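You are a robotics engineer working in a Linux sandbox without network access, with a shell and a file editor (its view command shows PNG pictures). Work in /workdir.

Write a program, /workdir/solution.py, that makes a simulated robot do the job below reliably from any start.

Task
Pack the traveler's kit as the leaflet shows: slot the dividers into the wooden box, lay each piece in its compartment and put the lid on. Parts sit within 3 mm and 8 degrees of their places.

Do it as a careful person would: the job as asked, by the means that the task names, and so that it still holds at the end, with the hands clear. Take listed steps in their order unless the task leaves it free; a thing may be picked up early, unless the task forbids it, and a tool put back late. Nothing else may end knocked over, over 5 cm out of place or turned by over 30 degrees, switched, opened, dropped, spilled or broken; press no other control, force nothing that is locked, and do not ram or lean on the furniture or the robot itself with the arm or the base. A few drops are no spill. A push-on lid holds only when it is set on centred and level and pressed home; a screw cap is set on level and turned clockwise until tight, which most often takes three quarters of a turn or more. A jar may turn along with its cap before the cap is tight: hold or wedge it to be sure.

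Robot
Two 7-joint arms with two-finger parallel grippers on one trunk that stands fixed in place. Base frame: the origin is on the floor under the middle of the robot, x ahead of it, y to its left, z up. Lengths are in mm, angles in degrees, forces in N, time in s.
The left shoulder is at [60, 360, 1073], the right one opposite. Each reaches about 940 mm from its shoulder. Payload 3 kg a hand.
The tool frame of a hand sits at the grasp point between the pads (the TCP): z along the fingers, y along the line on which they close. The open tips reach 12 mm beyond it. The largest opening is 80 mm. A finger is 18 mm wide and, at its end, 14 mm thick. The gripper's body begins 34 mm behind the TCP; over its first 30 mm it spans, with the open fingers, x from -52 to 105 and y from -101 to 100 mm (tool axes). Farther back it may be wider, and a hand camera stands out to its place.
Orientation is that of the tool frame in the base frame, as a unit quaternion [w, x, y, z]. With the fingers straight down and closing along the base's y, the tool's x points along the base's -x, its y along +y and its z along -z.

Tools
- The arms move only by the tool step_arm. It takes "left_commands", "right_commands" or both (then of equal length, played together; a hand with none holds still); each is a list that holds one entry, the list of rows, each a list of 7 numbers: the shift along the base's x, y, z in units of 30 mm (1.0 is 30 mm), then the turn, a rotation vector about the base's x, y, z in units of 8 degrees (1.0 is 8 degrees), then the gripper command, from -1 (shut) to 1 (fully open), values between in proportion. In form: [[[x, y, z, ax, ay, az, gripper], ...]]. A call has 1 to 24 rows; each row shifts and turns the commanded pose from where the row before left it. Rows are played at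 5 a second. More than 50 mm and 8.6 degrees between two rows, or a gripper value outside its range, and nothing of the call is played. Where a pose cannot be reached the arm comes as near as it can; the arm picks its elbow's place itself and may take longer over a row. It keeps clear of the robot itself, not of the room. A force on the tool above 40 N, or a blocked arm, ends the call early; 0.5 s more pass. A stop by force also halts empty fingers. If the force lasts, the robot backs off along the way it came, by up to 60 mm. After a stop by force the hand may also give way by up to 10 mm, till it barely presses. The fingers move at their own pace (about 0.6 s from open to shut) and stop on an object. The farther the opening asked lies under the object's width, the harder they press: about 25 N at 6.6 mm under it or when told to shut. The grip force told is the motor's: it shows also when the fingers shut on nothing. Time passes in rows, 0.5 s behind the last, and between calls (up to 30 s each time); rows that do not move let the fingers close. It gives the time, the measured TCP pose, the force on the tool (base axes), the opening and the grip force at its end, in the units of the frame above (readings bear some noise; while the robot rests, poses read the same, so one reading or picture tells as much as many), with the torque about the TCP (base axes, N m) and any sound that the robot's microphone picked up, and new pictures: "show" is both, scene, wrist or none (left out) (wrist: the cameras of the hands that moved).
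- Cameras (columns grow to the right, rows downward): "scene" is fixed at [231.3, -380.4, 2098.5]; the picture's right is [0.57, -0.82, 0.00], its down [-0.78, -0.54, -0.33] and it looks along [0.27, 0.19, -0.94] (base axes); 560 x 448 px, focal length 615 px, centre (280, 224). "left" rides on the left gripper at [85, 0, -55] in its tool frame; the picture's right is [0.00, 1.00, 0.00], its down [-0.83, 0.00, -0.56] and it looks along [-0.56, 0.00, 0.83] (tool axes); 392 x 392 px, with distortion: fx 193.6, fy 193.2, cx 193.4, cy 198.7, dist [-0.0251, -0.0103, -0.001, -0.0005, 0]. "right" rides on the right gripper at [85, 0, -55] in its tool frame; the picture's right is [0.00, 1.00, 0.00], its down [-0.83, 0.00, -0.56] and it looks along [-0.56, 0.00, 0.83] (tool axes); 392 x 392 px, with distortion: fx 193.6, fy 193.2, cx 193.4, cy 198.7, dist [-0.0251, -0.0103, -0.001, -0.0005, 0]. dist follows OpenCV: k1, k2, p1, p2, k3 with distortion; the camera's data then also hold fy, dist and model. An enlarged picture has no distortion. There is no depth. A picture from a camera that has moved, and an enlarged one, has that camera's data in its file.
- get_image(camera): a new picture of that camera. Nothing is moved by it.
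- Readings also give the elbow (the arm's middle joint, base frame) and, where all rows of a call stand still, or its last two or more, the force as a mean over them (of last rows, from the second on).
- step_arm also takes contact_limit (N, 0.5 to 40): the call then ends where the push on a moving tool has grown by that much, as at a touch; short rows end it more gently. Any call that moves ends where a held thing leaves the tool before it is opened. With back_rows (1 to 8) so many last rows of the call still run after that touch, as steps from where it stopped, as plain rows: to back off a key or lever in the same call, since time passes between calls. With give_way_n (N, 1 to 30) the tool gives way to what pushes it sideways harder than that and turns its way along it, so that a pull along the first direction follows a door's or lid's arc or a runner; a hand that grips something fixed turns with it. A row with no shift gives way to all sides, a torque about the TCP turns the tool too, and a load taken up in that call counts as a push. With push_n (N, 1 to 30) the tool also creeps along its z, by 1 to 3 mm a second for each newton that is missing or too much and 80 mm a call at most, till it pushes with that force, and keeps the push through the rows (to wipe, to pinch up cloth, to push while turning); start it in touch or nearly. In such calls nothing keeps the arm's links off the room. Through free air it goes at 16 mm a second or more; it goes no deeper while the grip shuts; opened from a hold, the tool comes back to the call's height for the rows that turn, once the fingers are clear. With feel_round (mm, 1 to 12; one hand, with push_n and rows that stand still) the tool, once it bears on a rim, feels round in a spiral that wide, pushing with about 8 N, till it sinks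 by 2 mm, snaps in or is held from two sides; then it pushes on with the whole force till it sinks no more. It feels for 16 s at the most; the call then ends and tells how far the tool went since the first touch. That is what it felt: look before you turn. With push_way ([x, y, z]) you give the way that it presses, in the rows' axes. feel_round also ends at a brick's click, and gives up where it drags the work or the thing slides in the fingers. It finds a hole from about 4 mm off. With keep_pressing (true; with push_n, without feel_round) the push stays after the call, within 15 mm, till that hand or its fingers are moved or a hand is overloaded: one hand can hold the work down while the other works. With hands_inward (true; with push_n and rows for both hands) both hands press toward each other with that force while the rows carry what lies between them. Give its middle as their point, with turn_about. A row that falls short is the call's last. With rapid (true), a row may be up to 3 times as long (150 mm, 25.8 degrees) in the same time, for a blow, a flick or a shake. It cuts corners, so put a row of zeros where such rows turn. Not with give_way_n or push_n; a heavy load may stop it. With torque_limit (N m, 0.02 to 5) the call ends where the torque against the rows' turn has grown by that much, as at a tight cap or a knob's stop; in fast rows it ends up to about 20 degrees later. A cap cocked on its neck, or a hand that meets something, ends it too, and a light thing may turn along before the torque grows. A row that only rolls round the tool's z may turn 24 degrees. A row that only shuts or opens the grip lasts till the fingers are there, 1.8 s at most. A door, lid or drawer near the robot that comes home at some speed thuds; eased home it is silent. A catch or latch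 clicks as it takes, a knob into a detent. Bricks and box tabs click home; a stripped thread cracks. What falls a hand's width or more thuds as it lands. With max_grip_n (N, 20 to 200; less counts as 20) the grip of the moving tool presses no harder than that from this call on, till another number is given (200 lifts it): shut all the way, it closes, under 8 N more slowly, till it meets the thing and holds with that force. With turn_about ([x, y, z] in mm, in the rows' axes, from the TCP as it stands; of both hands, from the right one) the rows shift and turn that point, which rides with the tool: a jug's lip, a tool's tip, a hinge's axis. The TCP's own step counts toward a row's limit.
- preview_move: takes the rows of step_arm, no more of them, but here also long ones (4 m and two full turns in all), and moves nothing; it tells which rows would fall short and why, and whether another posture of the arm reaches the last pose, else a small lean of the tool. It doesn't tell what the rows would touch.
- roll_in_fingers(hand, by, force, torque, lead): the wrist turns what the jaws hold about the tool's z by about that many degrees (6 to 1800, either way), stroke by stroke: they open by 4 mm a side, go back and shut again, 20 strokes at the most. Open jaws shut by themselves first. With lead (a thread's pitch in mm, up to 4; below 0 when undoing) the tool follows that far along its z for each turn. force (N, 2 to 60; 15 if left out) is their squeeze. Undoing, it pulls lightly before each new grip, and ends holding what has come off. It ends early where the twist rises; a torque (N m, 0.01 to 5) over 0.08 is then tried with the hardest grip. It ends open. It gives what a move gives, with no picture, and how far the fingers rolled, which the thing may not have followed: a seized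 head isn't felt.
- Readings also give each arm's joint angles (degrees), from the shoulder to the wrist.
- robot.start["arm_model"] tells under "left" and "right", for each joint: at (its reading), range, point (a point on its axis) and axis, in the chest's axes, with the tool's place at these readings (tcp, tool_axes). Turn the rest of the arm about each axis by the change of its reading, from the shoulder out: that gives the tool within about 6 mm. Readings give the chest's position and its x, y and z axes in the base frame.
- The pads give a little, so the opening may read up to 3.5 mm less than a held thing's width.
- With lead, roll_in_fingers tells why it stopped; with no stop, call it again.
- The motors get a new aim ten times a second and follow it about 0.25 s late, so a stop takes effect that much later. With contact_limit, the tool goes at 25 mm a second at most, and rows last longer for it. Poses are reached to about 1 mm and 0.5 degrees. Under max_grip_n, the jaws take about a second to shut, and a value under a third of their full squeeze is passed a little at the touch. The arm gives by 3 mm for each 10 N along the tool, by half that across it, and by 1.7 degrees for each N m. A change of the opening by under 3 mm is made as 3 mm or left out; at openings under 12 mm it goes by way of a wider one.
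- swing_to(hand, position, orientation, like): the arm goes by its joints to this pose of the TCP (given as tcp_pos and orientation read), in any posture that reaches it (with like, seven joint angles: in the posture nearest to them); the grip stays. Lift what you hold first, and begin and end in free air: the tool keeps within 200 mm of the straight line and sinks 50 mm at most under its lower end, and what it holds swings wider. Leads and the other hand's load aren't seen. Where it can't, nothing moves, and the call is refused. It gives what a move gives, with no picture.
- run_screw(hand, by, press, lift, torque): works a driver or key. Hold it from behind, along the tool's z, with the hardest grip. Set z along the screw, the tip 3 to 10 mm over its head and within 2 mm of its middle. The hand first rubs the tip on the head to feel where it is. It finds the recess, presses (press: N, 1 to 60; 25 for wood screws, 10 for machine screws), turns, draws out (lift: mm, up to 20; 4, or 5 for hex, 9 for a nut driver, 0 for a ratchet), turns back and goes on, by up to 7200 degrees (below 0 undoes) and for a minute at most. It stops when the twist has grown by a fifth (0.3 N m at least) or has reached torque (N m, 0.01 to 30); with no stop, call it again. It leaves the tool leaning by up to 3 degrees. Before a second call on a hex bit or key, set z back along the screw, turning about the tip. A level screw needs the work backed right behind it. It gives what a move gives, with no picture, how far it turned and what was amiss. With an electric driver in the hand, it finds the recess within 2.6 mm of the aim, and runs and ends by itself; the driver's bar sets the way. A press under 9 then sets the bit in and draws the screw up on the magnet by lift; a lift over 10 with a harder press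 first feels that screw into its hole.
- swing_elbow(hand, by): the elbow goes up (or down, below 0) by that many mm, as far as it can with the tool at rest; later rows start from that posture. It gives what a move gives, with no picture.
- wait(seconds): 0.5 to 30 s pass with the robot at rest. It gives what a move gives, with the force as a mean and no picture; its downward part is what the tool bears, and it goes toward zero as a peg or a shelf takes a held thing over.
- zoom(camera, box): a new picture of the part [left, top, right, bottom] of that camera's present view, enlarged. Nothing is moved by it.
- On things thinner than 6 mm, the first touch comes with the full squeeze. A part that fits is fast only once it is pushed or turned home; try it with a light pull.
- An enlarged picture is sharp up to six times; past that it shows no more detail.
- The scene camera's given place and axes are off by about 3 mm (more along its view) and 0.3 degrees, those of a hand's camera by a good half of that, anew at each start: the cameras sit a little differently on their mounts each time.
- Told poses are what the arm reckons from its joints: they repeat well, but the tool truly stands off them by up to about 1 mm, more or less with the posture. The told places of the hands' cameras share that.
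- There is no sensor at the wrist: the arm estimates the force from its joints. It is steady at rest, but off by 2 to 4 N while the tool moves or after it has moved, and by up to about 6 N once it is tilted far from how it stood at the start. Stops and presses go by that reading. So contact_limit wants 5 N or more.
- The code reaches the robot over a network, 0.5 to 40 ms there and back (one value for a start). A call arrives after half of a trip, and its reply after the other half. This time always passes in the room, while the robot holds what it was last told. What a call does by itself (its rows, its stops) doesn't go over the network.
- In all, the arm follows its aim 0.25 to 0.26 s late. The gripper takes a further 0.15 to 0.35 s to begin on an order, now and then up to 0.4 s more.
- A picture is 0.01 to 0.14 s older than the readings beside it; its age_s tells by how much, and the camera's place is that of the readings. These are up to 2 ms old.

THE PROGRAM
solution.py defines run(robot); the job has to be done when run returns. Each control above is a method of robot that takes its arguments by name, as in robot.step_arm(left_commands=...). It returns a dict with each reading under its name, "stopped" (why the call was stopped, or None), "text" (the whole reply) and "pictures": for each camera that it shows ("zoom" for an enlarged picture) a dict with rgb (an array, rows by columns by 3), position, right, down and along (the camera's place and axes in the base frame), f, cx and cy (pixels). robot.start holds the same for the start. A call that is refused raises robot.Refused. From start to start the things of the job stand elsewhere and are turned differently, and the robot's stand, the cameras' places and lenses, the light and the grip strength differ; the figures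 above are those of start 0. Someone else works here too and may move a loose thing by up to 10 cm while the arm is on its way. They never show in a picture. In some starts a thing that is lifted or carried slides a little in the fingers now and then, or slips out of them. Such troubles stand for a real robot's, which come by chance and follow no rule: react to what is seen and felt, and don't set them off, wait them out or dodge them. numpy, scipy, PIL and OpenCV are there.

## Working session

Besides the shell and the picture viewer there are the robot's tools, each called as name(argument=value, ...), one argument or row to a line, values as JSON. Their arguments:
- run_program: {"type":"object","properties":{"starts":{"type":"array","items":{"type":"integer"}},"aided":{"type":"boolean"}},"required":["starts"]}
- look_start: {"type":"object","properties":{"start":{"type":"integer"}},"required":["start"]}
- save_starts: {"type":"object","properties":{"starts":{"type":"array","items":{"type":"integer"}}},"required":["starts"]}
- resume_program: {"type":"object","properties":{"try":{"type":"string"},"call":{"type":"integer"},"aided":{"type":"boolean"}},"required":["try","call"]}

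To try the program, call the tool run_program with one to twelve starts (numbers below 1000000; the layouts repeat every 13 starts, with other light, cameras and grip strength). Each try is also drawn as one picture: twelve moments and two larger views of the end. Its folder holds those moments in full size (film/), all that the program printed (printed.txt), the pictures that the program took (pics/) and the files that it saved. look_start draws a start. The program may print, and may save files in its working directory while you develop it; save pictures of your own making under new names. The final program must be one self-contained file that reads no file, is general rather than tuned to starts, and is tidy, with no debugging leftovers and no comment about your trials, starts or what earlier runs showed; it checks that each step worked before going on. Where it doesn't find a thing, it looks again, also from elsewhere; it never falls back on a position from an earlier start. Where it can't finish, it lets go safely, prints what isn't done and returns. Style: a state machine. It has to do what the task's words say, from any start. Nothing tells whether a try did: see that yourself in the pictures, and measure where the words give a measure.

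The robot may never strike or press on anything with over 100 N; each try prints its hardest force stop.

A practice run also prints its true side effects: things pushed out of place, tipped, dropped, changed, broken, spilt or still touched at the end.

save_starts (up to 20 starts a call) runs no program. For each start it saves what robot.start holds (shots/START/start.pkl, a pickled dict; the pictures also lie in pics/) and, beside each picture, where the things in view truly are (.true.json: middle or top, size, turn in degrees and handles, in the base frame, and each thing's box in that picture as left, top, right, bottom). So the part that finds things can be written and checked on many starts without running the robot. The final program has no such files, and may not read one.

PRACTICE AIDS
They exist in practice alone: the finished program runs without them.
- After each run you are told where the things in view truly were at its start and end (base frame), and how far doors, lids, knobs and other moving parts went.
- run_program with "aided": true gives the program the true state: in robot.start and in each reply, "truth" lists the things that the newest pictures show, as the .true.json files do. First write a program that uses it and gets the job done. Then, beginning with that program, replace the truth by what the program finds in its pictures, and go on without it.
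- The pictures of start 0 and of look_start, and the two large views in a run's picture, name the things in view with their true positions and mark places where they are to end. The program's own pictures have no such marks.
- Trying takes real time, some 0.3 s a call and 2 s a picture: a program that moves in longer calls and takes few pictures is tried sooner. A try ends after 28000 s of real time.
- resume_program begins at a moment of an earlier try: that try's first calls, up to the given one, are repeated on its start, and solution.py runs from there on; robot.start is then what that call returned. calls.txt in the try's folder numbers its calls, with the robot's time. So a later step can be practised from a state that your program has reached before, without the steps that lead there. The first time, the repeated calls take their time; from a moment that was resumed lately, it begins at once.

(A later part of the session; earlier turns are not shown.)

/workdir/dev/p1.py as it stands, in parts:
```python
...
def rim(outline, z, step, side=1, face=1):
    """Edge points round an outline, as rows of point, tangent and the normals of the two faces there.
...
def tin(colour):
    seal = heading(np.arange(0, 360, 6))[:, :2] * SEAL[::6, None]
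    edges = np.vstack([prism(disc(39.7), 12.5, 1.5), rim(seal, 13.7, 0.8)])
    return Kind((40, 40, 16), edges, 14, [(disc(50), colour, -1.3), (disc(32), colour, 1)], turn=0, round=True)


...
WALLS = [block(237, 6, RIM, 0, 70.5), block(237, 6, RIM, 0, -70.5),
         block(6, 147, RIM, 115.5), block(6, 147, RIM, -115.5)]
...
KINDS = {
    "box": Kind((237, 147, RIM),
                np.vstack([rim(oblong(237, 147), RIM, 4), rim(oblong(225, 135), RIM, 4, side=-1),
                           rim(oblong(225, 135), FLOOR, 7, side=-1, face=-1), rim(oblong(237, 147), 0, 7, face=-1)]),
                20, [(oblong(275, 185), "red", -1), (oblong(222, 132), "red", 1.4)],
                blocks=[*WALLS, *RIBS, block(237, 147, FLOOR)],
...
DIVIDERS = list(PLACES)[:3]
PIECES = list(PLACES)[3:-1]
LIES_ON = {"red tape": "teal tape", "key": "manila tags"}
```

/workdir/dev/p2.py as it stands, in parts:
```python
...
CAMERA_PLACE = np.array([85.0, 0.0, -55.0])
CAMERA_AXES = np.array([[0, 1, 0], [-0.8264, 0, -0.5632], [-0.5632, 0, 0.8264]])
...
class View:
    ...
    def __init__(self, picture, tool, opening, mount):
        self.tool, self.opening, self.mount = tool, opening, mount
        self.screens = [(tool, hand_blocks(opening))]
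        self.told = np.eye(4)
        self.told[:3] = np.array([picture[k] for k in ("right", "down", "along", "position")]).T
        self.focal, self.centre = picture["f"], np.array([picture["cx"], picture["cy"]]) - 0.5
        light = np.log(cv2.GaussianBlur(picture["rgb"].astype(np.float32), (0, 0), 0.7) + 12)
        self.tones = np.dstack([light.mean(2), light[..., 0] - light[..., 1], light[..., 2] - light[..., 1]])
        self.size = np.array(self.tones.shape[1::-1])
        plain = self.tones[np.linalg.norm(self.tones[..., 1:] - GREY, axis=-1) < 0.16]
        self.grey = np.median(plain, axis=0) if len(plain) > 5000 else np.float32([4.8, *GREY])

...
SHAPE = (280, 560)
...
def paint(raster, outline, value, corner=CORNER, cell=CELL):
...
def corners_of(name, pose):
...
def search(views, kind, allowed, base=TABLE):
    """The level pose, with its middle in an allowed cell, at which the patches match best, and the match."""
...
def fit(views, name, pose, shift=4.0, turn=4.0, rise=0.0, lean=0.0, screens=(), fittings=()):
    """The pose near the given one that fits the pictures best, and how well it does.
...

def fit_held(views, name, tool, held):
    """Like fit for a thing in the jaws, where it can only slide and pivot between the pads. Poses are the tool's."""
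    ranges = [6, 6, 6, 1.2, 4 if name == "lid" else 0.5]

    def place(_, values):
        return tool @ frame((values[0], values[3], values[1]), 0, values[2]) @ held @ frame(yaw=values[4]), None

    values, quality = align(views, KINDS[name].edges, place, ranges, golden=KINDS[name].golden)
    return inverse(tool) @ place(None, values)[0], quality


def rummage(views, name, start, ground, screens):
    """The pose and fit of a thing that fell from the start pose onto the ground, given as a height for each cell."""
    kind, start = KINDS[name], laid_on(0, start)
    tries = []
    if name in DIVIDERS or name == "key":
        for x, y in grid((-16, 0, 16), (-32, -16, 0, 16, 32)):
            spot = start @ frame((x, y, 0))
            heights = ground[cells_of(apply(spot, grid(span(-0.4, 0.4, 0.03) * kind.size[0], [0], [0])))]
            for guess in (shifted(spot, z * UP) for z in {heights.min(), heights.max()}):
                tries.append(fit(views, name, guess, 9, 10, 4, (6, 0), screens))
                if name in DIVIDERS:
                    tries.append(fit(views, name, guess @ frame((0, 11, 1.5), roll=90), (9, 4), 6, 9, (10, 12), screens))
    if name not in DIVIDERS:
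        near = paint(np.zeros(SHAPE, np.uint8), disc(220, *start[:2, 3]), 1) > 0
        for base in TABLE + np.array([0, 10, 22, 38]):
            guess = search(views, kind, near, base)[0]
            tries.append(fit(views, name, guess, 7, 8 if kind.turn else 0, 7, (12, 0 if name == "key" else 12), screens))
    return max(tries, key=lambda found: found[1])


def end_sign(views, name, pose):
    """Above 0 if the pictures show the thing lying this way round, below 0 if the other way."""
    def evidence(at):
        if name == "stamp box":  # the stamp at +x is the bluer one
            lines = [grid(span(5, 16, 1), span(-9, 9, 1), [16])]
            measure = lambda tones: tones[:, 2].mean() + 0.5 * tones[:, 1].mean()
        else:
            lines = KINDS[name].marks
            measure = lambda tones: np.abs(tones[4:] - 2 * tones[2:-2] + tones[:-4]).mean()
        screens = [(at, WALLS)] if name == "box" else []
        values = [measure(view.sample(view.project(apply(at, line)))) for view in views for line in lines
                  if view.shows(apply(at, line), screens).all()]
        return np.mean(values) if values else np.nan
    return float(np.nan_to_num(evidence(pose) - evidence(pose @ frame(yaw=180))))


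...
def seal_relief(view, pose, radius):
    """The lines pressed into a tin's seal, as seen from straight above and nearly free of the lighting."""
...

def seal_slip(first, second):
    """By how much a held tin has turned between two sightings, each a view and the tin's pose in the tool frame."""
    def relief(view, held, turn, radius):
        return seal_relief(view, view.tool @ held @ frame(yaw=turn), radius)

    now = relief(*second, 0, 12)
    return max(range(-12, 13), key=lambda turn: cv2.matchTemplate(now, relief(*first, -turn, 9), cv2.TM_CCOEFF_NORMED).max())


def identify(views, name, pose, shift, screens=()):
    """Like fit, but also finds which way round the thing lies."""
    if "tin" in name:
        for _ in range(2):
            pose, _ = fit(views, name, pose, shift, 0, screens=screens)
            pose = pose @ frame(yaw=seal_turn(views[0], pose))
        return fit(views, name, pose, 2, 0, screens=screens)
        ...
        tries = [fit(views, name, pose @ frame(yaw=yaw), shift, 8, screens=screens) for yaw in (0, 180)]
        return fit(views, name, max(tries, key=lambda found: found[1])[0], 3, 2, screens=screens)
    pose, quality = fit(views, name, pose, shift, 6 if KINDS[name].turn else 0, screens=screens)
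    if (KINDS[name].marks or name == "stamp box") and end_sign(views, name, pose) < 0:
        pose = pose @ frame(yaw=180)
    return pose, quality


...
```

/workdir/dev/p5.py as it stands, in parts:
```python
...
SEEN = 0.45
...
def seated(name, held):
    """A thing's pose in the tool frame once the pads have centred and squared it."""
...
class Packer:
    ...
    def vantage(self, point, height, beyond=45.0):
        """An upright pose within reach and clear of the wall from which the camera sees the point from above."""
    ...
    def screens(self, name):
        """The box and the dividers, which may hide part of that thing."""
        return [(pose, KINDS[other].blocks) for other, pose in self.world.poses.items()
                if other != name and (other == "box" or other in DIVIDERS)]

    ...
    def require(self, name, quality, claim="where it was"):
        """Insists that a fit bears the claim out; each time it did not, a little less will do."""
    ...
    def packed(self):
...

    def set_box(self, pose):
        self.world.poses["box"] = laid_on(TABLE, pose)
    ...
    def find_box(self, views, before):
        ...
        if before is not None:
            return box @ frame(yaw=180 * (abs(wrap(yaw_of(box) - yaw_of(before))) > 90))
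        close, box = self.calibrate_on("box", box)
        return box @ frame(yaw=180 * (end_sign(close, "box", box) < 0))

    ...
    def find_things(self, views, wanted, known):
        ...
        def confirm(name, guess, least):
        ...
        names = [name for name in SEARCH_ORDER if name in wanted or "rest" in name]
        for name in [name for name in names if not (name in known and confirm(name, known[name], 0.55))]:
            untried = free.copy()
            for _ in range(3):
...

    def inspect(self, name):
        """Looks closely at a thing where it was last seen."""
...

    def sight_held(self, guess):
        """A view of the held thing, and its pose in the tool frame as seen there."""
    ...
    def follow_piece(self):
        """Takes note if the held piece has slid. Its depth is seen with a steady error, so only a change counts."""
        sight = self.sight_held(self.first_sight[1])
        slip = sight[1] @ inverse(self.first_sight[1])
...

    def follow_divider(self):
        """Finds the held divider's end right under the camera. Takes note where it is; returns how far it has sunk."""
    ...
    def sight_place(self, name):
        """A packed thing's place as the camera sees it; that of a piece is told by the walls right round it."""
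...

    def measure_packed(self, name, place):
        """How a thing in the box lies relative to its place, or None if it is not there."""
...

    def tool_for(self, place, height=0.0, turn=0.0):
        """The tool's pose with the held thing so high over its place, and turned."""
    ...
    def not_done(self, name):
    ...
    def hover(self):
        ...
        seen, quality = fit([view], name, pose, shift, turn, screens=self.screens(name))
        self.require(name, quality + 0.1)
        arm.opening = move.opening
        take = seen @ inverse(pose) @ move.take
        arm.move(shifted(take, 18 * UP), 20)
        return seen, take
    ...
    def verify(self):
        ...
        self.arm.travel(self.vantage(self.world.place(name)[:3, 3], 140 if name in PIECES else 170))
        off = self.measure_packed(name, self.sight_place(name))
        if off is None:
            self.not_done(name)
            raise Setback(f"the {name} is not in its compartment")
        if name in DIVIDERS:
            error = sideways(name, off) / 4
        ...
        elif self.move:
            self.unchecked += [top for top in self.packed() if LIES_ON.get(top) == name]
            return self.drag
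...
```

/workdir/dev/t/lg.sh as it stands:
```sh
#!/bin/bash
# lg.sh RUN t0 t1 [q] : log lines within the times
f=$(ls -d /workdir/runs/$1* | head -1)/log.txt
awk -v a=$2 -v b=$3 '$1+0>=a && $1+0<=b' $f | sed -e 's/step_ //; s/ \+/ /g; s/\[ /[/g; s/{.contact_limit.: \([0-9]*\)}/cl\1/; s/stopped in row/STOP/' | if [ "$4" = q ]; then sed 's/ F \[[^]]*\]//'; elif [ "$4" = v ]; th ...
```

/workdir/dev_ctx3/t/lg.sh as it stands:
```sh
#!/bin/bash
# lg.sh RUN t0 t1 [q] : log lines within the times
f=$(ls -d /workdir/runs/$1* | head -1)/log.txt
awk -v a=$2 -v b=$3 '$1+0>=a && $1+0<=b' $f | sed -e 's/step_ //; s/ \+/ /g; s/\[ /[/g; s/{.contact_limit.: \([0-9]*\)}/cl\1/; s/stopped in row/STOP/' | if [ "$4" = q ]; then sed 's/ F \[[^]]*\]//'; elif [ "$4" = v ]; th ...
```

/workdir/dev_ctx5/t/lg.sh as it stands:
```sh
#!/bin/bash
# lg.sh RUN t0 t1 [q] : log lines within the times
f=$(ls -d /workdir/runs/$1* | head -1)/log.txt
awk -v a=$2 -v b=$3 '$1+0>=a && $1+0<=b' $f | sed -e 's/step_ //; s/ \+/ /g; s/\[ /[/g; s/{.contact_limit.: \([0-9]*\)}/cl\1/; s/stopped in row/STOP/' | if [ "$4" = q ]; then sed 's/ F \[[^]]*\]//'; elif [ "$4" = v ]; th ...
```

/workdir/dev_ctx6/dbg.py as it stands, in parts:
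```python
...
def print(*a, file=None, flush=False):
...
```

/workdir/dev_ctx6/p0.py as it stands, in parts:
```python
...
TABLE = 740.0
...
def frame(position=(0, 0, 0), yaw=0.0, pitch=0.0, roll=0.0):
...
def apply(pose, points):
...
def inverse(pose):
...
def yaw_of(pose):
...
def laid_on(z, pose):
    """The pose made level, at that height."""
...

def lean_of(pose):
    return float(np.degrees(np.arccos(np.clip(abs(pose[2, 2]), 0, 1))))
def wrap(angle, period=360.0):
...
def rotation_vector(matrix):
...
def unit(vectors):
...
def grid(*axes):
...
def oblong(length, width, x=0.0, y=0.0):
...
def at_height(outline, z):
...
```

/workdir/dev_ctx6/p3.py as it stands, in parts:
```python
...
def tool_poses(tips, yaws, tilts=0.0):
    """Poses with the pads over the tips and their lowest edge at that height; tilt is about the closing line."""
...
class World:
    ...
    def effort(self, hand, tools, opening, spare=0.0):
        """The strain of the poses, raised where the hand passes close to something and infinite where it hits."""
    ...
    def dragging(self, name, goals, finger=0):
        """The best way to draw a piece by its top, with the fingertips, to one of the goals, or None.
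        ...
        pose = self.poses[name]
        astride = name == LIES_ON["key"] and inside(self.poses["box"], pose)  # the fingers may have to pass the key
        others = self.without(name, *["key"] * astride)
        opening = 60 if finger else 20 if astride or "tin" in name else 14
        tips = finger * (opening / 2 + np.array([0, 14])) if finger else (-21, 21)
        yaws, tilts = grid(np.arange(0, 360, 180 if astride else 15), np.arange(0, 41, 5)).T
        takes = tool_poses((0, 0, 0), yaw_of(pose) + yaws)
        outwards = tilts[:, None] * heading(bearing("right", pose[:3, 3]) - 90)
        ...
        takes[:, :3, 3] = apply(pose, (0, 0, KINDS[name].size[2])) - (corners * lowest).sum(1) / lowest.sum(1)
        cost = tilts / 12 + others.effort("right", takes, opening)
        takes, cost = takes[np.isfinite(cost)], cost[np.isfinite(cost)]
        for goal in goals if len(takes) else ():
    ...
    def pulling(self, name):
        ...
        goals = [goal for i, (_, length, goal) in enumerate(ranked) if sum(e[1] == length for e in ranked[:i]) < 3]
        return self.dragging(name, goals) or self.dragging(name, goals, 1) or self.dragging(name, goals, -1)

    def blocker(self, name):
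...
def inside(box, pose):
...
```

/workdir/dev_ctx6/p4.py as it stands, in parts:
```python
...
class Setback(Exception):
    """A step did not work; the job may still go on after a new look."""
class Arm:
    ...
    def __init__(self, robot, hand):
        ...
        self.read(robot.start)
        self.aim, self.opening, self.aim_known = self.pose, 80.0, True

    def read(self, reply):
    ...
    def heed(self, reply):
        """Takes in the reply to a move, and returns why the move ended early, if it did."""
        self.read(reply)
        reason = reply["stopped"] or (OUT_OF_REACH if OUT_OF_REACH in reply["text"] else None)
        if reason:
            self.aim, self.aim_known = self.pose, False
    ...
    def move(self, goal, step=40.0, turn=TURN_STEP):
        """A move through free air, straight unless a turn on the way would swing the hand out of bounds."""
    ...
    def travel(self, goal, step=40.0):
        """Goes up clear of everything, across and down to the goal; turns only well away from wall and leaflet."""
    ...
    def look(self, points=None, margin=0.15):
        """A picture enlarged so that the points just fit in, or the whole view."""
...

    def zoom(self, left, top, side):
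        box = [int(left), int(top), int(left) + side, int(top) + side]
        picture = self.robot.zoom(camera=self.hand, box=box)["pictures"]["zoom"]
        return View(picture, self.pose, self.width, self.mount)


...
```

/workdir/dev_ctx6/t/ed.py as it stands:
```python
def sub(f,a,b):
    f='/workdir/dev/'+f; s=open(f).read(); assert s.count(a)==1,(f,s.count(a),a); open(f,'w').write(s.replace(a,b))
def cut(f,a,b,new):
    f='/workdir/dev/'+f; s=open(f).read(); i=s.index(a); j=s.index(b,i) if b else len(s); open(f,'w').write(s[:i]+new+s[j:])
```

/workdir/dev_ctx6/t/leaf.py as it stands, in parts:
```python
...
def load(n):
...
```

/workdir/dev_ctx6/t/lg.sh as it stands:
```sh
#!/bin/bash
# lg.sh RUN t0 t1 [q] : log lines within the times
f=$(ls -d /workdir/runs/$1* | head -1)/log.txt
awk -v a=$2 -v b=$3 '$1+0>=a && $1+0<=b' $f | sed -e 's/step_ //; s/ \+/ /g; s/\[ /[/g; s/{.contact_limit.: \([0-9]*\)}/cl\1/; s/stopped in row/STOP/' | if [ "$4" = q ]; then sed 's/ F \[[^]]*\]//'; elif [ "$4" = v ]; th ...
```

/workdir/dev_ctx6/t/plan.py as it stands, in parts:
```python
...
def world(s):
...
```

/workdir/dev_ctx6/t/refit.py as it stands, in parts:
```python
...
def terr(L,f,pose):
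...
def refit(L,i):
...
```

```bash
cd /workdir && cat > /tmp/a.py <<'E'
exec(open('/workdir/dev/t/refit.py').read().split("\nif __name__")[0])
for d in sorted(glob.glob('/workdir/runs/02[678]*')):
    L=pickle.load(open(d+'/log.pkl','rb'))
    tl=[f for f in L['fits'] if f['name']=='lid' and len(f['views'])==1]
    n=tl[0]['views'][0] if tl else len(L['pics'])
    P=L['pics'][:n]
    A=np.vstack([np.hstack([p['R'],np.eye(3)[:,:2]]) for p in P]); b=np.concatenate([np.array(p['position'])-p['tcp']-p['R']@CAMERA_PLACE for p in P])
    x=np.linalg.lstsq(A,b,rcond=None)[0]; r=(b-A@x).reshape(-1,3)
    x0=np.linalg.lstsq(A[:,:3],b,rcond=None)[0]; r0=(b-A[:,:3]@x0).reshape(-1,3)
    be=[terr(L,f,f['out']) for f in L['fits'] if f['name']=='box' and f['q']>.7 and len(f['views'])==1]
    rv=np.array([rotation_vector(np.array([p[k] for k in ('right','down','along')]).T@CAMERA_AXES@p['R'].T) for p in P])
    print(d[-11:],'tool',x[:3].round(2),'base',x[3:].round(2),'res',r.std(0).round(2),'res0',r0.std(0).round(2),'box',np.median([e for e in be if e is not None],0)[:2].round(1),'rot',rv.mean(0).round(2),rv.std(0).round(2))
E
python3 /tmp/a.py
```

```text
026_start26 tool [ 0.01 -0.03 -0.78] base [ 0.5  -0.29] res [0.18 0.19 0.21] res0 [0.25 0.3  0.21] box [ 0.6 -0.6] rot [-0.06  0.03  0.06] [0.06 0.05 0.05]
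026_start28 tool [ 0.07 -0.07 -0.72] base [0.06 0.63] res [0.19 0.21 0.22] res0 [0.33 0.25 0.22] box [0.3 0.4] rot [-0.09  0.05 -0.07] [0.06 0.06 0.06]
026_start35 tool [ 0.05  0.   -0.7 ] base [-0.29 -0.5 ] res [0.2  0.2  0.22] res0 [0.28 0.29 0.22] box [ 0.2 -0.8] rot [-0.04 -0.06  0.06] [0.05 0.05 0.06]
026_start37 tool [ 0.05 -0.02 -0.88] base [-0.69  0.24] res [0.15 0.23 0.19] res0 [0.29 0.35 0.19] box [-0.3  0.9] rot [-0.01 -0.02  0.04] [0.05 0.06 0.05]
026_start40 tool [ 0.12 -0.04 -0.59] base [-0.37 -0.27] res [0.19 0.24 0.18] res0 [0.28 0.26 0.18] box [-0.  -0.4] rot [ 0.01  0.01 -0.04] [0.05 0.05 0.05]
026_start46 tool [ 0.06 -0.02 -0.65] base [-0.3   0.46] res [0.17 0.23 0.19] res0 [0.23 0.32 0.19] box [-0.7  0.5] rot [ 0.    0.04 -0.06] [0.06 0.06 0.05]
027_start31 tool [ 0.05 -0.03 -0.61] base [-0.47  0.31] res [0.17 0.21 0.27] res0 [0.23 0.31 0.27] box [0.  0.8] rot [ 0.01 -0.01  0.03] [0.05 0.06 0.05]
027_start36 tool [ 0.01 -0.05 -0.57] base [ 0.4  -0.19] res [0.17 0.24 0.21] res0 [0.21 0.3  0.21] box [ 0.2 -0.2] rot [0.1  0.02 0.04] [0.06 0.06 0.05]
027_start38 tool [ 0.02 -0.02 -0.92] base [-0.46  0.59] res [0.22 0.21 0.26] res0 [0.31 0.37 0.26] box [-0.   1.4] rot [ 0.03  0.03 -0.05] [0.05 0.06 0.05]
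027_start48 tool [ 0.08 -0.04 -0.67] base [0.08 0.54] res [0.19 0.19 0.22] res0 [0.25 0.29 0.23] box [0.1 0.1] rot [ 0.    0.07 -0.03] [0.06 0.05 0.06]
028_start42 tool [ 0.06 -0.04 -0.78] base [ 0.19 -0.64] res [0.17 0.21 0.29] res0 [0.27 0.31 0.29] box [0.9 0.4] rot [ 0.06 -0.   -0.02] [0.05 0.06 0.05]
028_start43 tool [ 0.07 -0.05 -0.79] base [ 0.6  -0.21] res [0.17 0.23 0.26] res0 [0.26 0.32 0.26] box [ 0.7 -0.5] rot [-0.01  0.06  0.12] [0.05 0.05 0.05]
028_start45 tool [ 0.1  -0.03 -0.84] base [0.28 0.7 ] res [0.23 0.23 0.28] res0 [0.38 0.32 0.28] box [0.1 0.6] rot [-0.01 -0.1  -0.02] [0.06 0.06 0.05]
028_start47 tool [ 0.08  0.03 -0.8 ] base [-0.4  -0.51] res [0.19 0.24 0.25] res0 [0.32 0.31 0.25] box [-0.3 -1.6] rot [-0.08  0.08 -0.04] [0.05 0.06 0.05]
```

```bash
cd /workdir && cat > /tmp/a.py <<'E'
exec(open('/workdir/dev/t/refit.py').read().split("\nif __name__")[0])
X=[]
for d in sorted(glob.glob('/workdir/runs/02[3678]*')):
    L=pickle.load(open(d+'/log.pkl','rb')); S=[]
    for f in L['fits']:
        if f['kind']=='held' and f['name'] in PIECES[2:-1]+DIVIDERS and f['q']>.8:
            p=L['pics'][f['views'][0]]; D=p['R'].T@(np.array(p['position'])-p['tcp'])-CAMERA_PLACE
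            h=inverse(f['tool'])@f['out']
            if f['name'] in DIVIDERS: continue
            S.append((D[1],h[1,3]))
    if len(S)>3: S=np.array(S); X.append(S-S.mean(0)); print(d[-11:],S.mean(0).round(2),(S[:,1]-S[:,0]).mean().round(2),end=' | ')
X=np.vstack(X); print('\nslope',np.polyfit(X[:,0],X[:,1],1),'sd',X[:,1].std(),'->',(X[:,1]-X[:,0]).std())
E
python3 /tmp/a.py
```

```text
023_start17 [-0.21 -0.45] -0.24 | 023_start19 [-0.28 -0.34] -0.06 | 023_start21 [-0.28 -0.43] -0.15 | 023_start22 [ 0.01 -0.25] -0.26 | 023_start24 [ 0.37 -0.2 ] -0.57 | 023_start27 [-0.1  -0.06] 0.04 | 023_start29 [-0.09 -0.16] -0.07 | 023_start33 [-0.07 -0.03] 0.04 | 026_start26 [-0.21 -0.27] -0.06 | 026_start28 [-0.03 -0.3 ] -0.26 | 026_start35 [ 0.21 -0.25] -0.45 | 026_start37 [0.4  0.34] -0.06 | 026_start40 [0.04 0.12] 0.07 | 026_start46 [0.34 0.46] 0.12 | 027_start31 [0.42 0.27] -0.15 | 027_start36 [-0.22 -0.11] 0.11 | 027_start38 [0.25 0.21] -0.05 | 027_start48 [-0.04 -0.29] -0.25 | 028_start43 [-0.18 -0.46] -0.28 | 028_start45 [0.16 0.14] -0.02 | 028_start47 [ 0.02 -0.09] -0.11 | 
slope [ 9.94576780e-01 -7.87016236e-18] sd 0.41746943427062005 -> 0.11869176746628007
```

```bash
cd /workdir && W=170 dev/t/lg.sh 028_start45 505 600 | grep -v -E "#|fit[0-9]+ (lid|divider rest|key rest|box)" | cut -c1-170; echo; W=170 dev/t/lg.sh 028_start43 72 135 | grep -v -E "swing|fit[0-9]+ (lid|pink|stamp|teal|red|tree|manila|bee|key rest)" | cut -c1-170 | awk '!/#/ || NR<12'; W=170 dev/t/lg.sh 028_start43 668 730 | grep -v -E "#"  | cut -c1-170
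```

```text
 506.9 fit106 manila tags v[90] q0.93 [727.2 -186.5 745.3] -79.8/0.0 moved [-1.9 0.4 0. ] -0.3 err [0.2 0.5 0.7] 0.2 tilt 0
 506.9 off manila tags [-1.9 0.4 0. ] -0.3 lean 0.0
 506.9 STATE drag manila tags
 520.0 STATE choose manila tags
 520.0 STATE verify manila tags
 526.4 fit109 manila tags v[93] q0.97 [727. -188. 744.9] -79.7/0.0 moved [-0.5 -0.2 0. ] -0.3 err [0. 1. 0.2] 0.3 tilt 0
 526.4 off manila tags [-0.5 -0.2 0. ] -0.3 lean 0.0
 526.4 STATE choose manila tags
 528.7 ident110 red tape v[94] q0.98 [912.8 -112.5 740. ] 0.0/0.0 moved [-1.6 -0.1 0. ] 0.0 err [1.8 0.5 0.5] -125.0 tilt 0
 528.7 STATE plan_packing red tape
 528.7 STATE plan_clearing red tape
 528.7 SETBACK no way to the red tape was found
 528.7 >> Setback: no way to the red tape was found.
 528.7 STATE recover red tape
 530.6 STATE survey red tape
 541.3 fit114 red tape v[95, 96, 97] q0.77 [914.2 -112.1 740. ] 0.0/0.0 moved [1.4 0.4 0. ] 0.0 err [3.2 0.9 0.5] -125.0 tilt 0
 541.3 STATE choose red tape
 541.3 STATE slide_box red tape
 573.2 STATE choose red tape
 575.3 ident119 red tape v[101] q0.98 [912. -113.1 740. ] 0.0/0.0 moved [-2.2 -1. 0. ] 0.0 err [1. -0.1 0.5] -125.0 tilt 0
 575.3 STATE plan_packing red tape
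 575.3 STATE plan_clearing red tape
 575.3 STATE drag red tape
 597.5 STATE choose red tape

 72.0 #53 r n4 [731.7, -245.8, 815.0] yaw 69.2 lean 0.2 w 2.4 F [-0.5, 0.9, -0.1] 
 73.6 #54 r n5 [731.6, -246.1, 798.6] yaw 69.2 lean 0.3 w 2.4 F [-0.1, 1.0, 0.1] cl6 
 76.7 #55 r n13 [741.2, -247.1, 799.3] yaw 89.2 lean 0.3 w 2.4 F [0.0, 1.5, 0.1] 
 76.7 fit20 box v[12] q0.85 [741. -221.2 740. ] -90.5/0.0 moved [-0.6 -0.1 0. ] 0.2 err [1. -0.2 0. ] 0.5 tilt 0
 77.6 #57 r n1 [741.1, -247.3, 794.7] yaw 89.7 lean 0.3 w 2.4 F [-1.5, 1.0, 0.6] 
 80.1 #58 r n13 [742.5, -247.1, 779.6] yaw 89.7 lean 0.4 w 0.0 F [-0.2, -0.6, 3.4] cl9 STOP 10 (right hand): the held thing left the tool; the commanded pose is now the m
 80.1 SETBACK the held thing slipped out of the fingers
 80.1 >> Setback: the held thing slipped out of the fingers.
 80.1 STATE recover long divider
 81.2 #59 r n3 [742.5, -246.9, 779.6] yaw 89.7 lean 0.4 w 0.0 F [-0.2, -0.6, 2.5] 
 82.5 #60 r n3 [742.5, -246.9, 779.5] yaw 89.7 lean 0.4 w 16.1 F [-0.2, -0.6, 2.0] 
 85.2 STATE survey long divider
 95.8 fit21 box v[13, 14, 15] q0.91 [741.3 -221.1 740.4] 89.6/0.0 moved [0.9 2.7 0.4] -0.4 err [0.3 -0.1 0.4] 179.6 tilt 0
 95.8 fit23 divider rest v[13, 14, 15] q0.78 [649.3 69. 740. ] 91.6/0.0 moved [-0.2 -0. 0. ] -0.2 
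 95.8 dividers {'first': [650.0, 69.0, 92.0], 'secon': [616.0, 68.0, 92.0]}
 103.6 rummage32 long divider v[16, 17] q0.98 [763.1 -209.5 742.7] -90.4/89.9 moved [-11.6 20.2 2.7] -0.1 err [11.1 12.6 -13.3] -0.4 tilt 0
 107.8 sign long divider 0.002
 107.8 ident33 long divider v[18] q0.00 [763.1 -209. 735.7] -90.4/89.9 moved [-0.5 -7. 0. ] -0.7 err [11.1 13.1 -20.3] -0.4 tilt 0
 107.8 SETBACK the long divider is not where it was
 107.8 >> Setback: the long divider is not where it was.
 107.8 STATE recover long divider
 109.4 STATE survey long divider
 118.0 fit34 box v[19, 20, 21] q0.95 [741.4 -221.4 740.7] 89.6/0.0 moved [-1.4 2.6 0.7] -0.4 err [0.4 -0.4 0.7] 179.6 tilt 0
 118.0 fit36 divider rest v[19, 20, 21] q0.80 [649.3 68.8 740. ] 91.6/0.0 moved [-0.2 0. 0. ] -0.1 
 118.0 dividers {'first': [649.0, 68.0, 92.0], 'secon': [616.0, 68.0, 92.0]}
 124.5 rummage45 long divider v[22, 23] q0.99 [741.7 -223.5 746.6] -90.4/0.0 moved [14.1 -21.3 6.6] 0.0 err [0.7 -1.5 1.6] -0.4 tilt 0
 129.7 sign long divider 0.103
 129.7 ident46 long divider v[24] q0.96 [742.1 -221.1 746.6] -90.4/0.0 moved [-2.4 0.4 0. ] 0.0 err [1.1 0.9 1.6] -0.4 tilt 0
 129.7 STATE choose long divider
 131.1 sign long divider 0.047
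 131.1 ident47 long divider v[25] q0.96 [741.6 -217.1 746.6] -90.3/0.0 moved [-3.9 -0.6 0. ] 0.0 err [0.6 4.9 1.6] -0.3 tilt 0
 131.1 STATE plan_packing long divider
 131.1 STATE fetch long divider
 668.4 fit163 lid v[141] q0.88 [823.3 61.5 740. ] 86.2/0.0 moved [0.3 0.2 0. ] 0.2 err [0.3 0.5 -10.5] -179.8 tilt 0
 673.8 STATE fit_lid lid
 675.1 SETBACK the held thing slipped out of the fingers
 675.1 >> Setback: the held thing slipped out of the fingers.
 675.1 STATE recover lid
 679.3 STATE survey lid
 696.7 fit164 box v[142, 143, 144] q0.92 [747.2 -222.4 740.6] 89.6/0.0 moved [-0.4 2.8 0.6] -0.4 err [0.2 -0.4 0.6] 179.6 tilt 0
 696.7 fit165 lid v[142, 143, 144] q0.43 [820.8 66.9 809.8] 86.9/0.0 moved [5. 2.9 0. ] 0.7 err [-3.2 2.9 59.3] 179.9 tilt 0
 696.7 fit166 divider rest v[142, 143, 144] q0.81 [651. 68.7 740. ] 91.7/0.0 moved [-0.2 -1.8 0. ] 0.1 
 696.7 fit167 key rest v[142, 143, 144] q0.85 [609.2 -235.7 740. ] 68.6/0.0 moved [-0. 0.1 0. ] -0.0 
 696.7 fit168 lid v[142, 143, 144] q0.99 [824.4 64.3 740. ] 87.1/0.0 moved [0.4 -2.4 0. ] 0.1 err [0.4 0.3 -10.5] -179.9 tilt 0
 696.7 STATE choose lid
 696.7 STATE plan_packing lid
 696.7 STATE fetch lid
 713.0 fit169 lid v[145] q0.91 [824.5 64.4 740. ] 87.2/0.0 moved [0.2 -0.1 0. ] 0.1 err [0.5 0.4 -10.5] -179.8 tilt 0
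 718.4 STATE fit_lid lid
 724.9 held170 lid v[146] q0.95 [674.1 -139.4 808.2] 89.5/0.4 moved [0. 0.1 -0.4] 0.0 err [1. 0.6 -11.3] -179.5 tilt 0
 724.9 slip xyz [-0.4 -0.1 0.2] pitch 0.1
 724.9 fit171 box v[147] q0.97 [748.1 -221.5 740.1] -90.3/0.0 moved [-0.8 0.9 0.1] 0.0 err [1.1 0.5 0.1] -0.3 tilt 0
```

```bash
cd /workdir && python3 - <<'E'
exec(open('/workdir/dev/t/ed.py').read())
sub('p1.py','rim(seal, 13.7, 0.8)','rim(seal, 14, 0.8)')
sub('p0.py','''def lean_of(pose):''','''def same_way(pose, other):
    """The pose, turned end for end if it then points more like the other."""
    return pose @ frame(yaw=180 * (pose[:3, 0] @ other[:3, 0] < 0))


def lean_of(pose):''')
sub('p2.py','''        self.told = np.eye(4)
        self.told[:3] = np.array([picture[k] for k in ("right", "down", "along", "position")]).T
''','''        self.told = frame(apply(tool, CAMERA_PLACE))  # from the tool's reading, so that camera and fingers agree
        self.told[:3, :3] = np.transpose([picture[axis] for axis in ("right", "down", "along")])
''')
cut('p2.py','def seal_slip(','def identify(','''def seal_moved(first, second, held):
    """Whether a tin, held at that pose in the tool frame, has turned or slid between two views."""
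    now, turns = seal_relief(second, second.tool @ held, 15), np.arange(-12, 13)
    matches = np.array([cv2.matchTemplate(now, seal_relief(first, first.tool @ held @ frame(yaw=turn), 9), cv2.TM_CCOEFF_NORMED)
                        for turn in turns])
    turn, *cell = np.unravel_index(matches.argmax(), matches.shape)
    return abs(turns[turn]) > 3 or np.linalg.norm(np.subtract(cell, matches.shape[1] // 2)) * 0.2 > 2


''')
sub('p2.py','''        pose, _ = fit''' if False else '''    pose, quality = fit(views, name, pose, shift, 6 if KINDS[name].turn else 0, screens=screens)
    if (KINDS[name].marks or name == "stamp box") and end_sign(views, name, pose) < 0:
        pose = pose @ frame(yaw=180)
    return pose, quality
''','''    pose, quality = fit(views, name, pose, shift, 8 if KINDS[name].turn else 0, screens=screens)
    return pose @ frame(yaw=180 * (end_sign(views, name, pose, screens) < 0)), quality
''')
sub('p2.py','''def end_sign(views, name, pose):
    """Above 0 if the pictures show the thing lying this way round, below 0 if the other way."""''','''def end_sign(views, name, pose, screens=()):
    """Above 0 if the pictures show the thing lying this way round, below 0 if the other way, else 0."""''')
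sub('p2.py','''        screens = [(at, WALLS)] if name == "box" else []
        values''','''        values''')
sub('p5.py','end_sign(close, "box", box) < 0','end_sign(close, "box", box, [(box, WALLS)]) < 0')
sub('p5.py','return box @ frame(yaw=180 * (abs(wrap(yaw_of(box) - yaw_of(before))) > 90))','return same_way(box, before)')
sub('p4.py','''        self.aim, self.opening, self.aim_known = self.pose, 80.0, True
''','''        self.aim, self.opening, self.aim_known, self.at_rest = self.pose, 80.0, True, True
''')
sub('p4.py','''        self.read(reply)
        reason''','''        self.read(reply)
        self.at_rest = False
        reason''')
sub('p4.py','''    def zoom(self, left, top, side):
''','''    def zoom(self, left, top, side):
        if not self.at_rest:  # a picture is a little older than the readings beside it
            self.heed(self.robot.wait(seconds=0.5))
            self.at_rest = True
''')
# --- Packer
sub('p5.py','''        """The box and the dividers, which may hide part of that thing."""
        return [(pose, KINDS[other].blocks) for other, pose in self.world.poses.items()
                if other != name and (other == "box" or other in DIVIDERS)]''','''        """What may hide part of that thing: the box, the dividers and a piece that lies on it."""
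        hiding = ["box", *DIVIDERS, *self.on_top(name)]
        return [(pose, KINDS[other].blocks) for other, pose in self.world.poses.items() if other != name and other in hiding]''')
sub('p5.py','''    def set_box(self, pose):''','''    def on_top(self, name):
        return [top for top in self.packed() if LIES_ON.get(top) == name]

    def set_box(self, pose):''')
sub('p5.py','self.unchecked += [top for top in self.packed() if LIES_ON.get(top) == name]','self.unchecked += self.on_top(name)')
sub('p5.py','''        for name in [name for name in names if not (name in known and confirm(name, known[name], 0.55))]:
''','''        stayed = [name for name in names if name in known and confirm(name, laid_on(TABLE, known[name]), 0.55)]
        for name in [name for name in names if name not in stayed]:
''')
cut('p5.py','    def inspect(self, name):','    def sight_held','''    def pinpoint(self, name, guess):
        """Looks closely at a thing, and wider if it lies well off the guess; returns its pose and how well that fits."""
        screens = self.screens(name)
        view = self.arm.look(corners_of(name, guess), 0.25 if name in PIECES else 0.1)
        if name in DIVIDERS and inside(self.world.poses["box"], guess):  # the walls hide its ends
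            return fit([view], name, guess, (0, 6), 8, screens=screens)
        tries = [identify([view], name, guess, 7, screens)]
        if name in PIECES and tries[0][1] < 0.8:
            view = self.arm.look(corners_of(name, guess), 0.6)
            nearby = paint(np.zeros(SHAPE, np.uint8), apply(guess, at_height(oblong(36, 36), 0)), 1)
            found = same_way(search([view], KINDS[name], nearby > 0, guess[2, 3])[0], guess)
            tries += [identify([view], name, start, 12, screens) for start in (guess, found)]
        return best_of(tries)

    def inspect(self, name):
        """Goes to where a thing was last seen and finds how it lies."""
        self.arm.travel(self.vantage(self.world.poses[name][:3, 3], 140 if name in PIECES else 170))
        pose, quality = self.pinpoint(name, self.world.poses[name])
        self.require(name, quality)
        self.world.poses[name] = pose

''')
cut('p5.py','        sight = self.sight_held(self.first_sight[1])','    def follow_divider','''        first_view, first = self.first_sight
        view, seen = self.sight_held(first)
        slip = seen @ inverse(first)
        if "tin" in self.name:  # it only fits into its compartment as it was taken
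            if self.doubts["seal"] < 3 and seal_moved(first_view, view, self.held):
                self.doubts["seal"] += 1
                raise Setback(f"the {self.name} has moved in the fingers")
        elif np.linalg.norm(slip[:3, 3]) > 1.5 or abs(rotation_vector(slip[:3, :3])[1]) > 3:
            self.held = seated(self.name, slip @ self.held)

''')
cut('p5.py','    def measure_packed(','    def tool_for','')
sub('p5.py','''        off = self.measure_packed(name, self.sight_place(name))
        if off is None:
            self.not_done(name)
            raise Setback(f"the {name} is not in its compartment")
''','''        place = self.sight_place(name)
        pose, quality = self.pinpoint(name, place)
        if quality < SEEN - 0.1:
            self.not_done(name)
            raise Setback(f"the {name} is not in its compartment")
        off = inverse(place) @ pose
''')
sub('p5.py','''        self.require(name, quality + 0.1)
        arm.opening = move.opening''','''        self.require(name, quality + 0.1)
        if name in PIECES and end_sign([view], name, seen) < 0:
            raise Setback(f"the {name} lies the other way round")
        arm.opening = move.opening''')
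sub('p2.py','''def fit_held(''','''def best_of(fits):
    return max(fits, key=lambda found: found[1])


def fit_held(''')
sub('p2.py','return max(tries, key=lambda found: found[1])\n','return best_of(tries)\n')
sub('p2.py','max(tries, key=lambda found: found[1])[0]','best_of(tries)[0]')
# dragging
sub('p3.py','''        astride = name == LIES_ON["key"] and inside(self.poses["box"], pose)  # the fingers may have to pass the key
''','''        astride = name == LIES_ON["key"] and inside(self.poses["box"], self.poses.get("key", frame()))
''')
sub('p3.py','''        yaws, tilts = grid(np.arange(0, 360, 180 if astride else 15), np.arange(0, 41, 5)).T
        takes = tool_poses((0, 0, 0), yaw_of(pose) + yaws)''','''        yaws, tilts, leads = grid(np.arange(0, 360, 180 if astride else 15), np.arange(0, 41, 5), (0, 4, 8)).T
        takes = tool_poses((0, 0, 0), yaw_of(pose) + yaws)''')
sub('p3.py','''        cost = tilts / 12 + others.effort("right", takes, opening)
''','''        takes[:, :3, 3] += leads[:, None] * unit((goals[0] - pose)[:3, 3] * (1, 1, 0))  # towards the open
        cost = tilts / 12 + leads / 4 + others.effort("right", takes, opening)
''')
sub('p3.py','''        return self.dragging(name, goals) or self.dragging(name, goals, 1) or self.dragging(name, goals, -1)
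''','''        moves = (self.dragging(name, goals, finger) for finger in (0, 1, -1) if goals)
        return next(filter(None, moves), None)
''')
E
sed -n '/^_mp = /,/^Packer.measure_packed/p' dev/dbg.py | head -3; cat dev/t/simplan.py | head -70
```

```text
_mp = Packer.measure_packed
def _mp2(s, name, place):
    off = _mp(s, name, place)
# runs the real state machine with teleporting actions, noise and random shoves
exec(open('/workdir/dev/t/plan.py').read().split("\nif __name__")[0])
class Sim(Packer):
    def __init__(s,w,rng,shove):
        s.world=w; s.rng=rng; s.log=[]; s.shove=shove
        s.todo,s.unchecked,s.passed=list(PLACES),[],set(); s.arranged,s.box_goal,s.to_clear=False,None,[]
        s.name=s.move=s.deliver=s.held=None; s.setbacks,s.attempts,s.corrections,s.doubts=0,Counter(),Counter(),Counter()
        s.arm=type('A',(),dict(calibrated=True))(); s.true={n:p.copy() for n,p in w.poses.items()}
    def use(s,h): pass
    def noisy(s,n): s.world.poses[n]=s.true[n]@frame((*s.rng.normal(0,.7,2),0),s.rng.normal(0,.3))
    def inspect(s,n): s.noisy(n)
    def do_shove(s,n):
        for _ in range(300):
            p=shifted(s.true[n],s.rng.uniform(50,100)*heading(s.rng.uniform(0,360)))@frame(yaw=s.rng.uniform(-15,15))
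            others=s.world.without(n,*(s.packed() if n=='box' else []))
            m=np.zeros(SHAPE,np.uint8); paint(m,footprint(n,p,8),1); m=m>0
            if (others.relief(0)[m]<TABLE+2).all() and (s.world.inset[m]>0).all() and p[1,3]>s.world.wall+55 and reach_to(p)<900:
                s.true[n]=p; s.log.append(f'SHOVE {n[:5]}->{p[:2,3].round()}'); return True
    def fetch(s):
        if s.shove and s.name==s.shove[0]:
            n=s.shove[1]; s.shove=None
            if s.do_shove(n): return s.survey
        return s.deliver
    def survey(s):
        for n in s.true:
            if n not in s.packed(): s.noisy(n)
        s.set_box(s.world.poses['box']); s.arranged=False; return s.choose
    def stage(s):
        m,n=s.move,s.name; tw=s.world.fetching(n)[0][3]
        s.true[n]=s.world.poses[n]=laid_on(740,m.leave@inverse(m.take)@s.world.poses[n]@frame(yaw=tw)); s.log.append(f'stage {n[:4]} t{lean_of(m.take):.0f}'); return s.choose
    def drag(s):
        m,n=s.move,s.name; s.true[n]=s.world.poses[n]=m.leave@inverse(m.take)@s.world.poses[n]; s.log.append(f'PULL {n[:4]} t{lean_of(m.take):.0f}'); return s.choose
    def slide_box(s):
        if not s.world.sliding(s.box_goal): raise Setback('no way to box')
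        s.log.append('slide'); s.true['box']=s.box_goal@frame((*s.rng.normal(0,1.5,2),0),s.rng.normal(0,.5)); s.set_box(s.true['box']); s.box_goal=None; return s.choose
    def lay(s): s.todo.remove(s.name); s.set_box(s.world.poses['box']); return s.choose
    level=fit_lid=lay
    def recover(s):
        s.setbacks+=1; return s.survey if s.setbacks<4 else None
    def finish(s): return None
def trial(k):
    rng=np.random.default_rng(k); w=world(k%13); w.borders['right'][1,3]+=rng.choice([-2,0,2,2,4]); w=World(w.poses,w.borders)
    n=rng.choice(PIECES[:-1]); shove=None if k<13 else (n,n) if rng.random()<.75 else (rng.choice(DIVIDERS),'box')
    P=Sim(w,rng,shove); st=P.survey; t0=time.time()
    while st:
        try: st=st()
        except Setback as e: P.log.append('!!'+str(e)); st=P.recover
    return P,time.time()-t0
if __name__=='__main__':
    for k in eval(sys.argv[1]):
        P,t=trial(k); print(k,k%13,'FAIL '+P.todo[0] if P.todo else 'ok','%.0fs'%t,'; '.join(P.log),flush=True)
```

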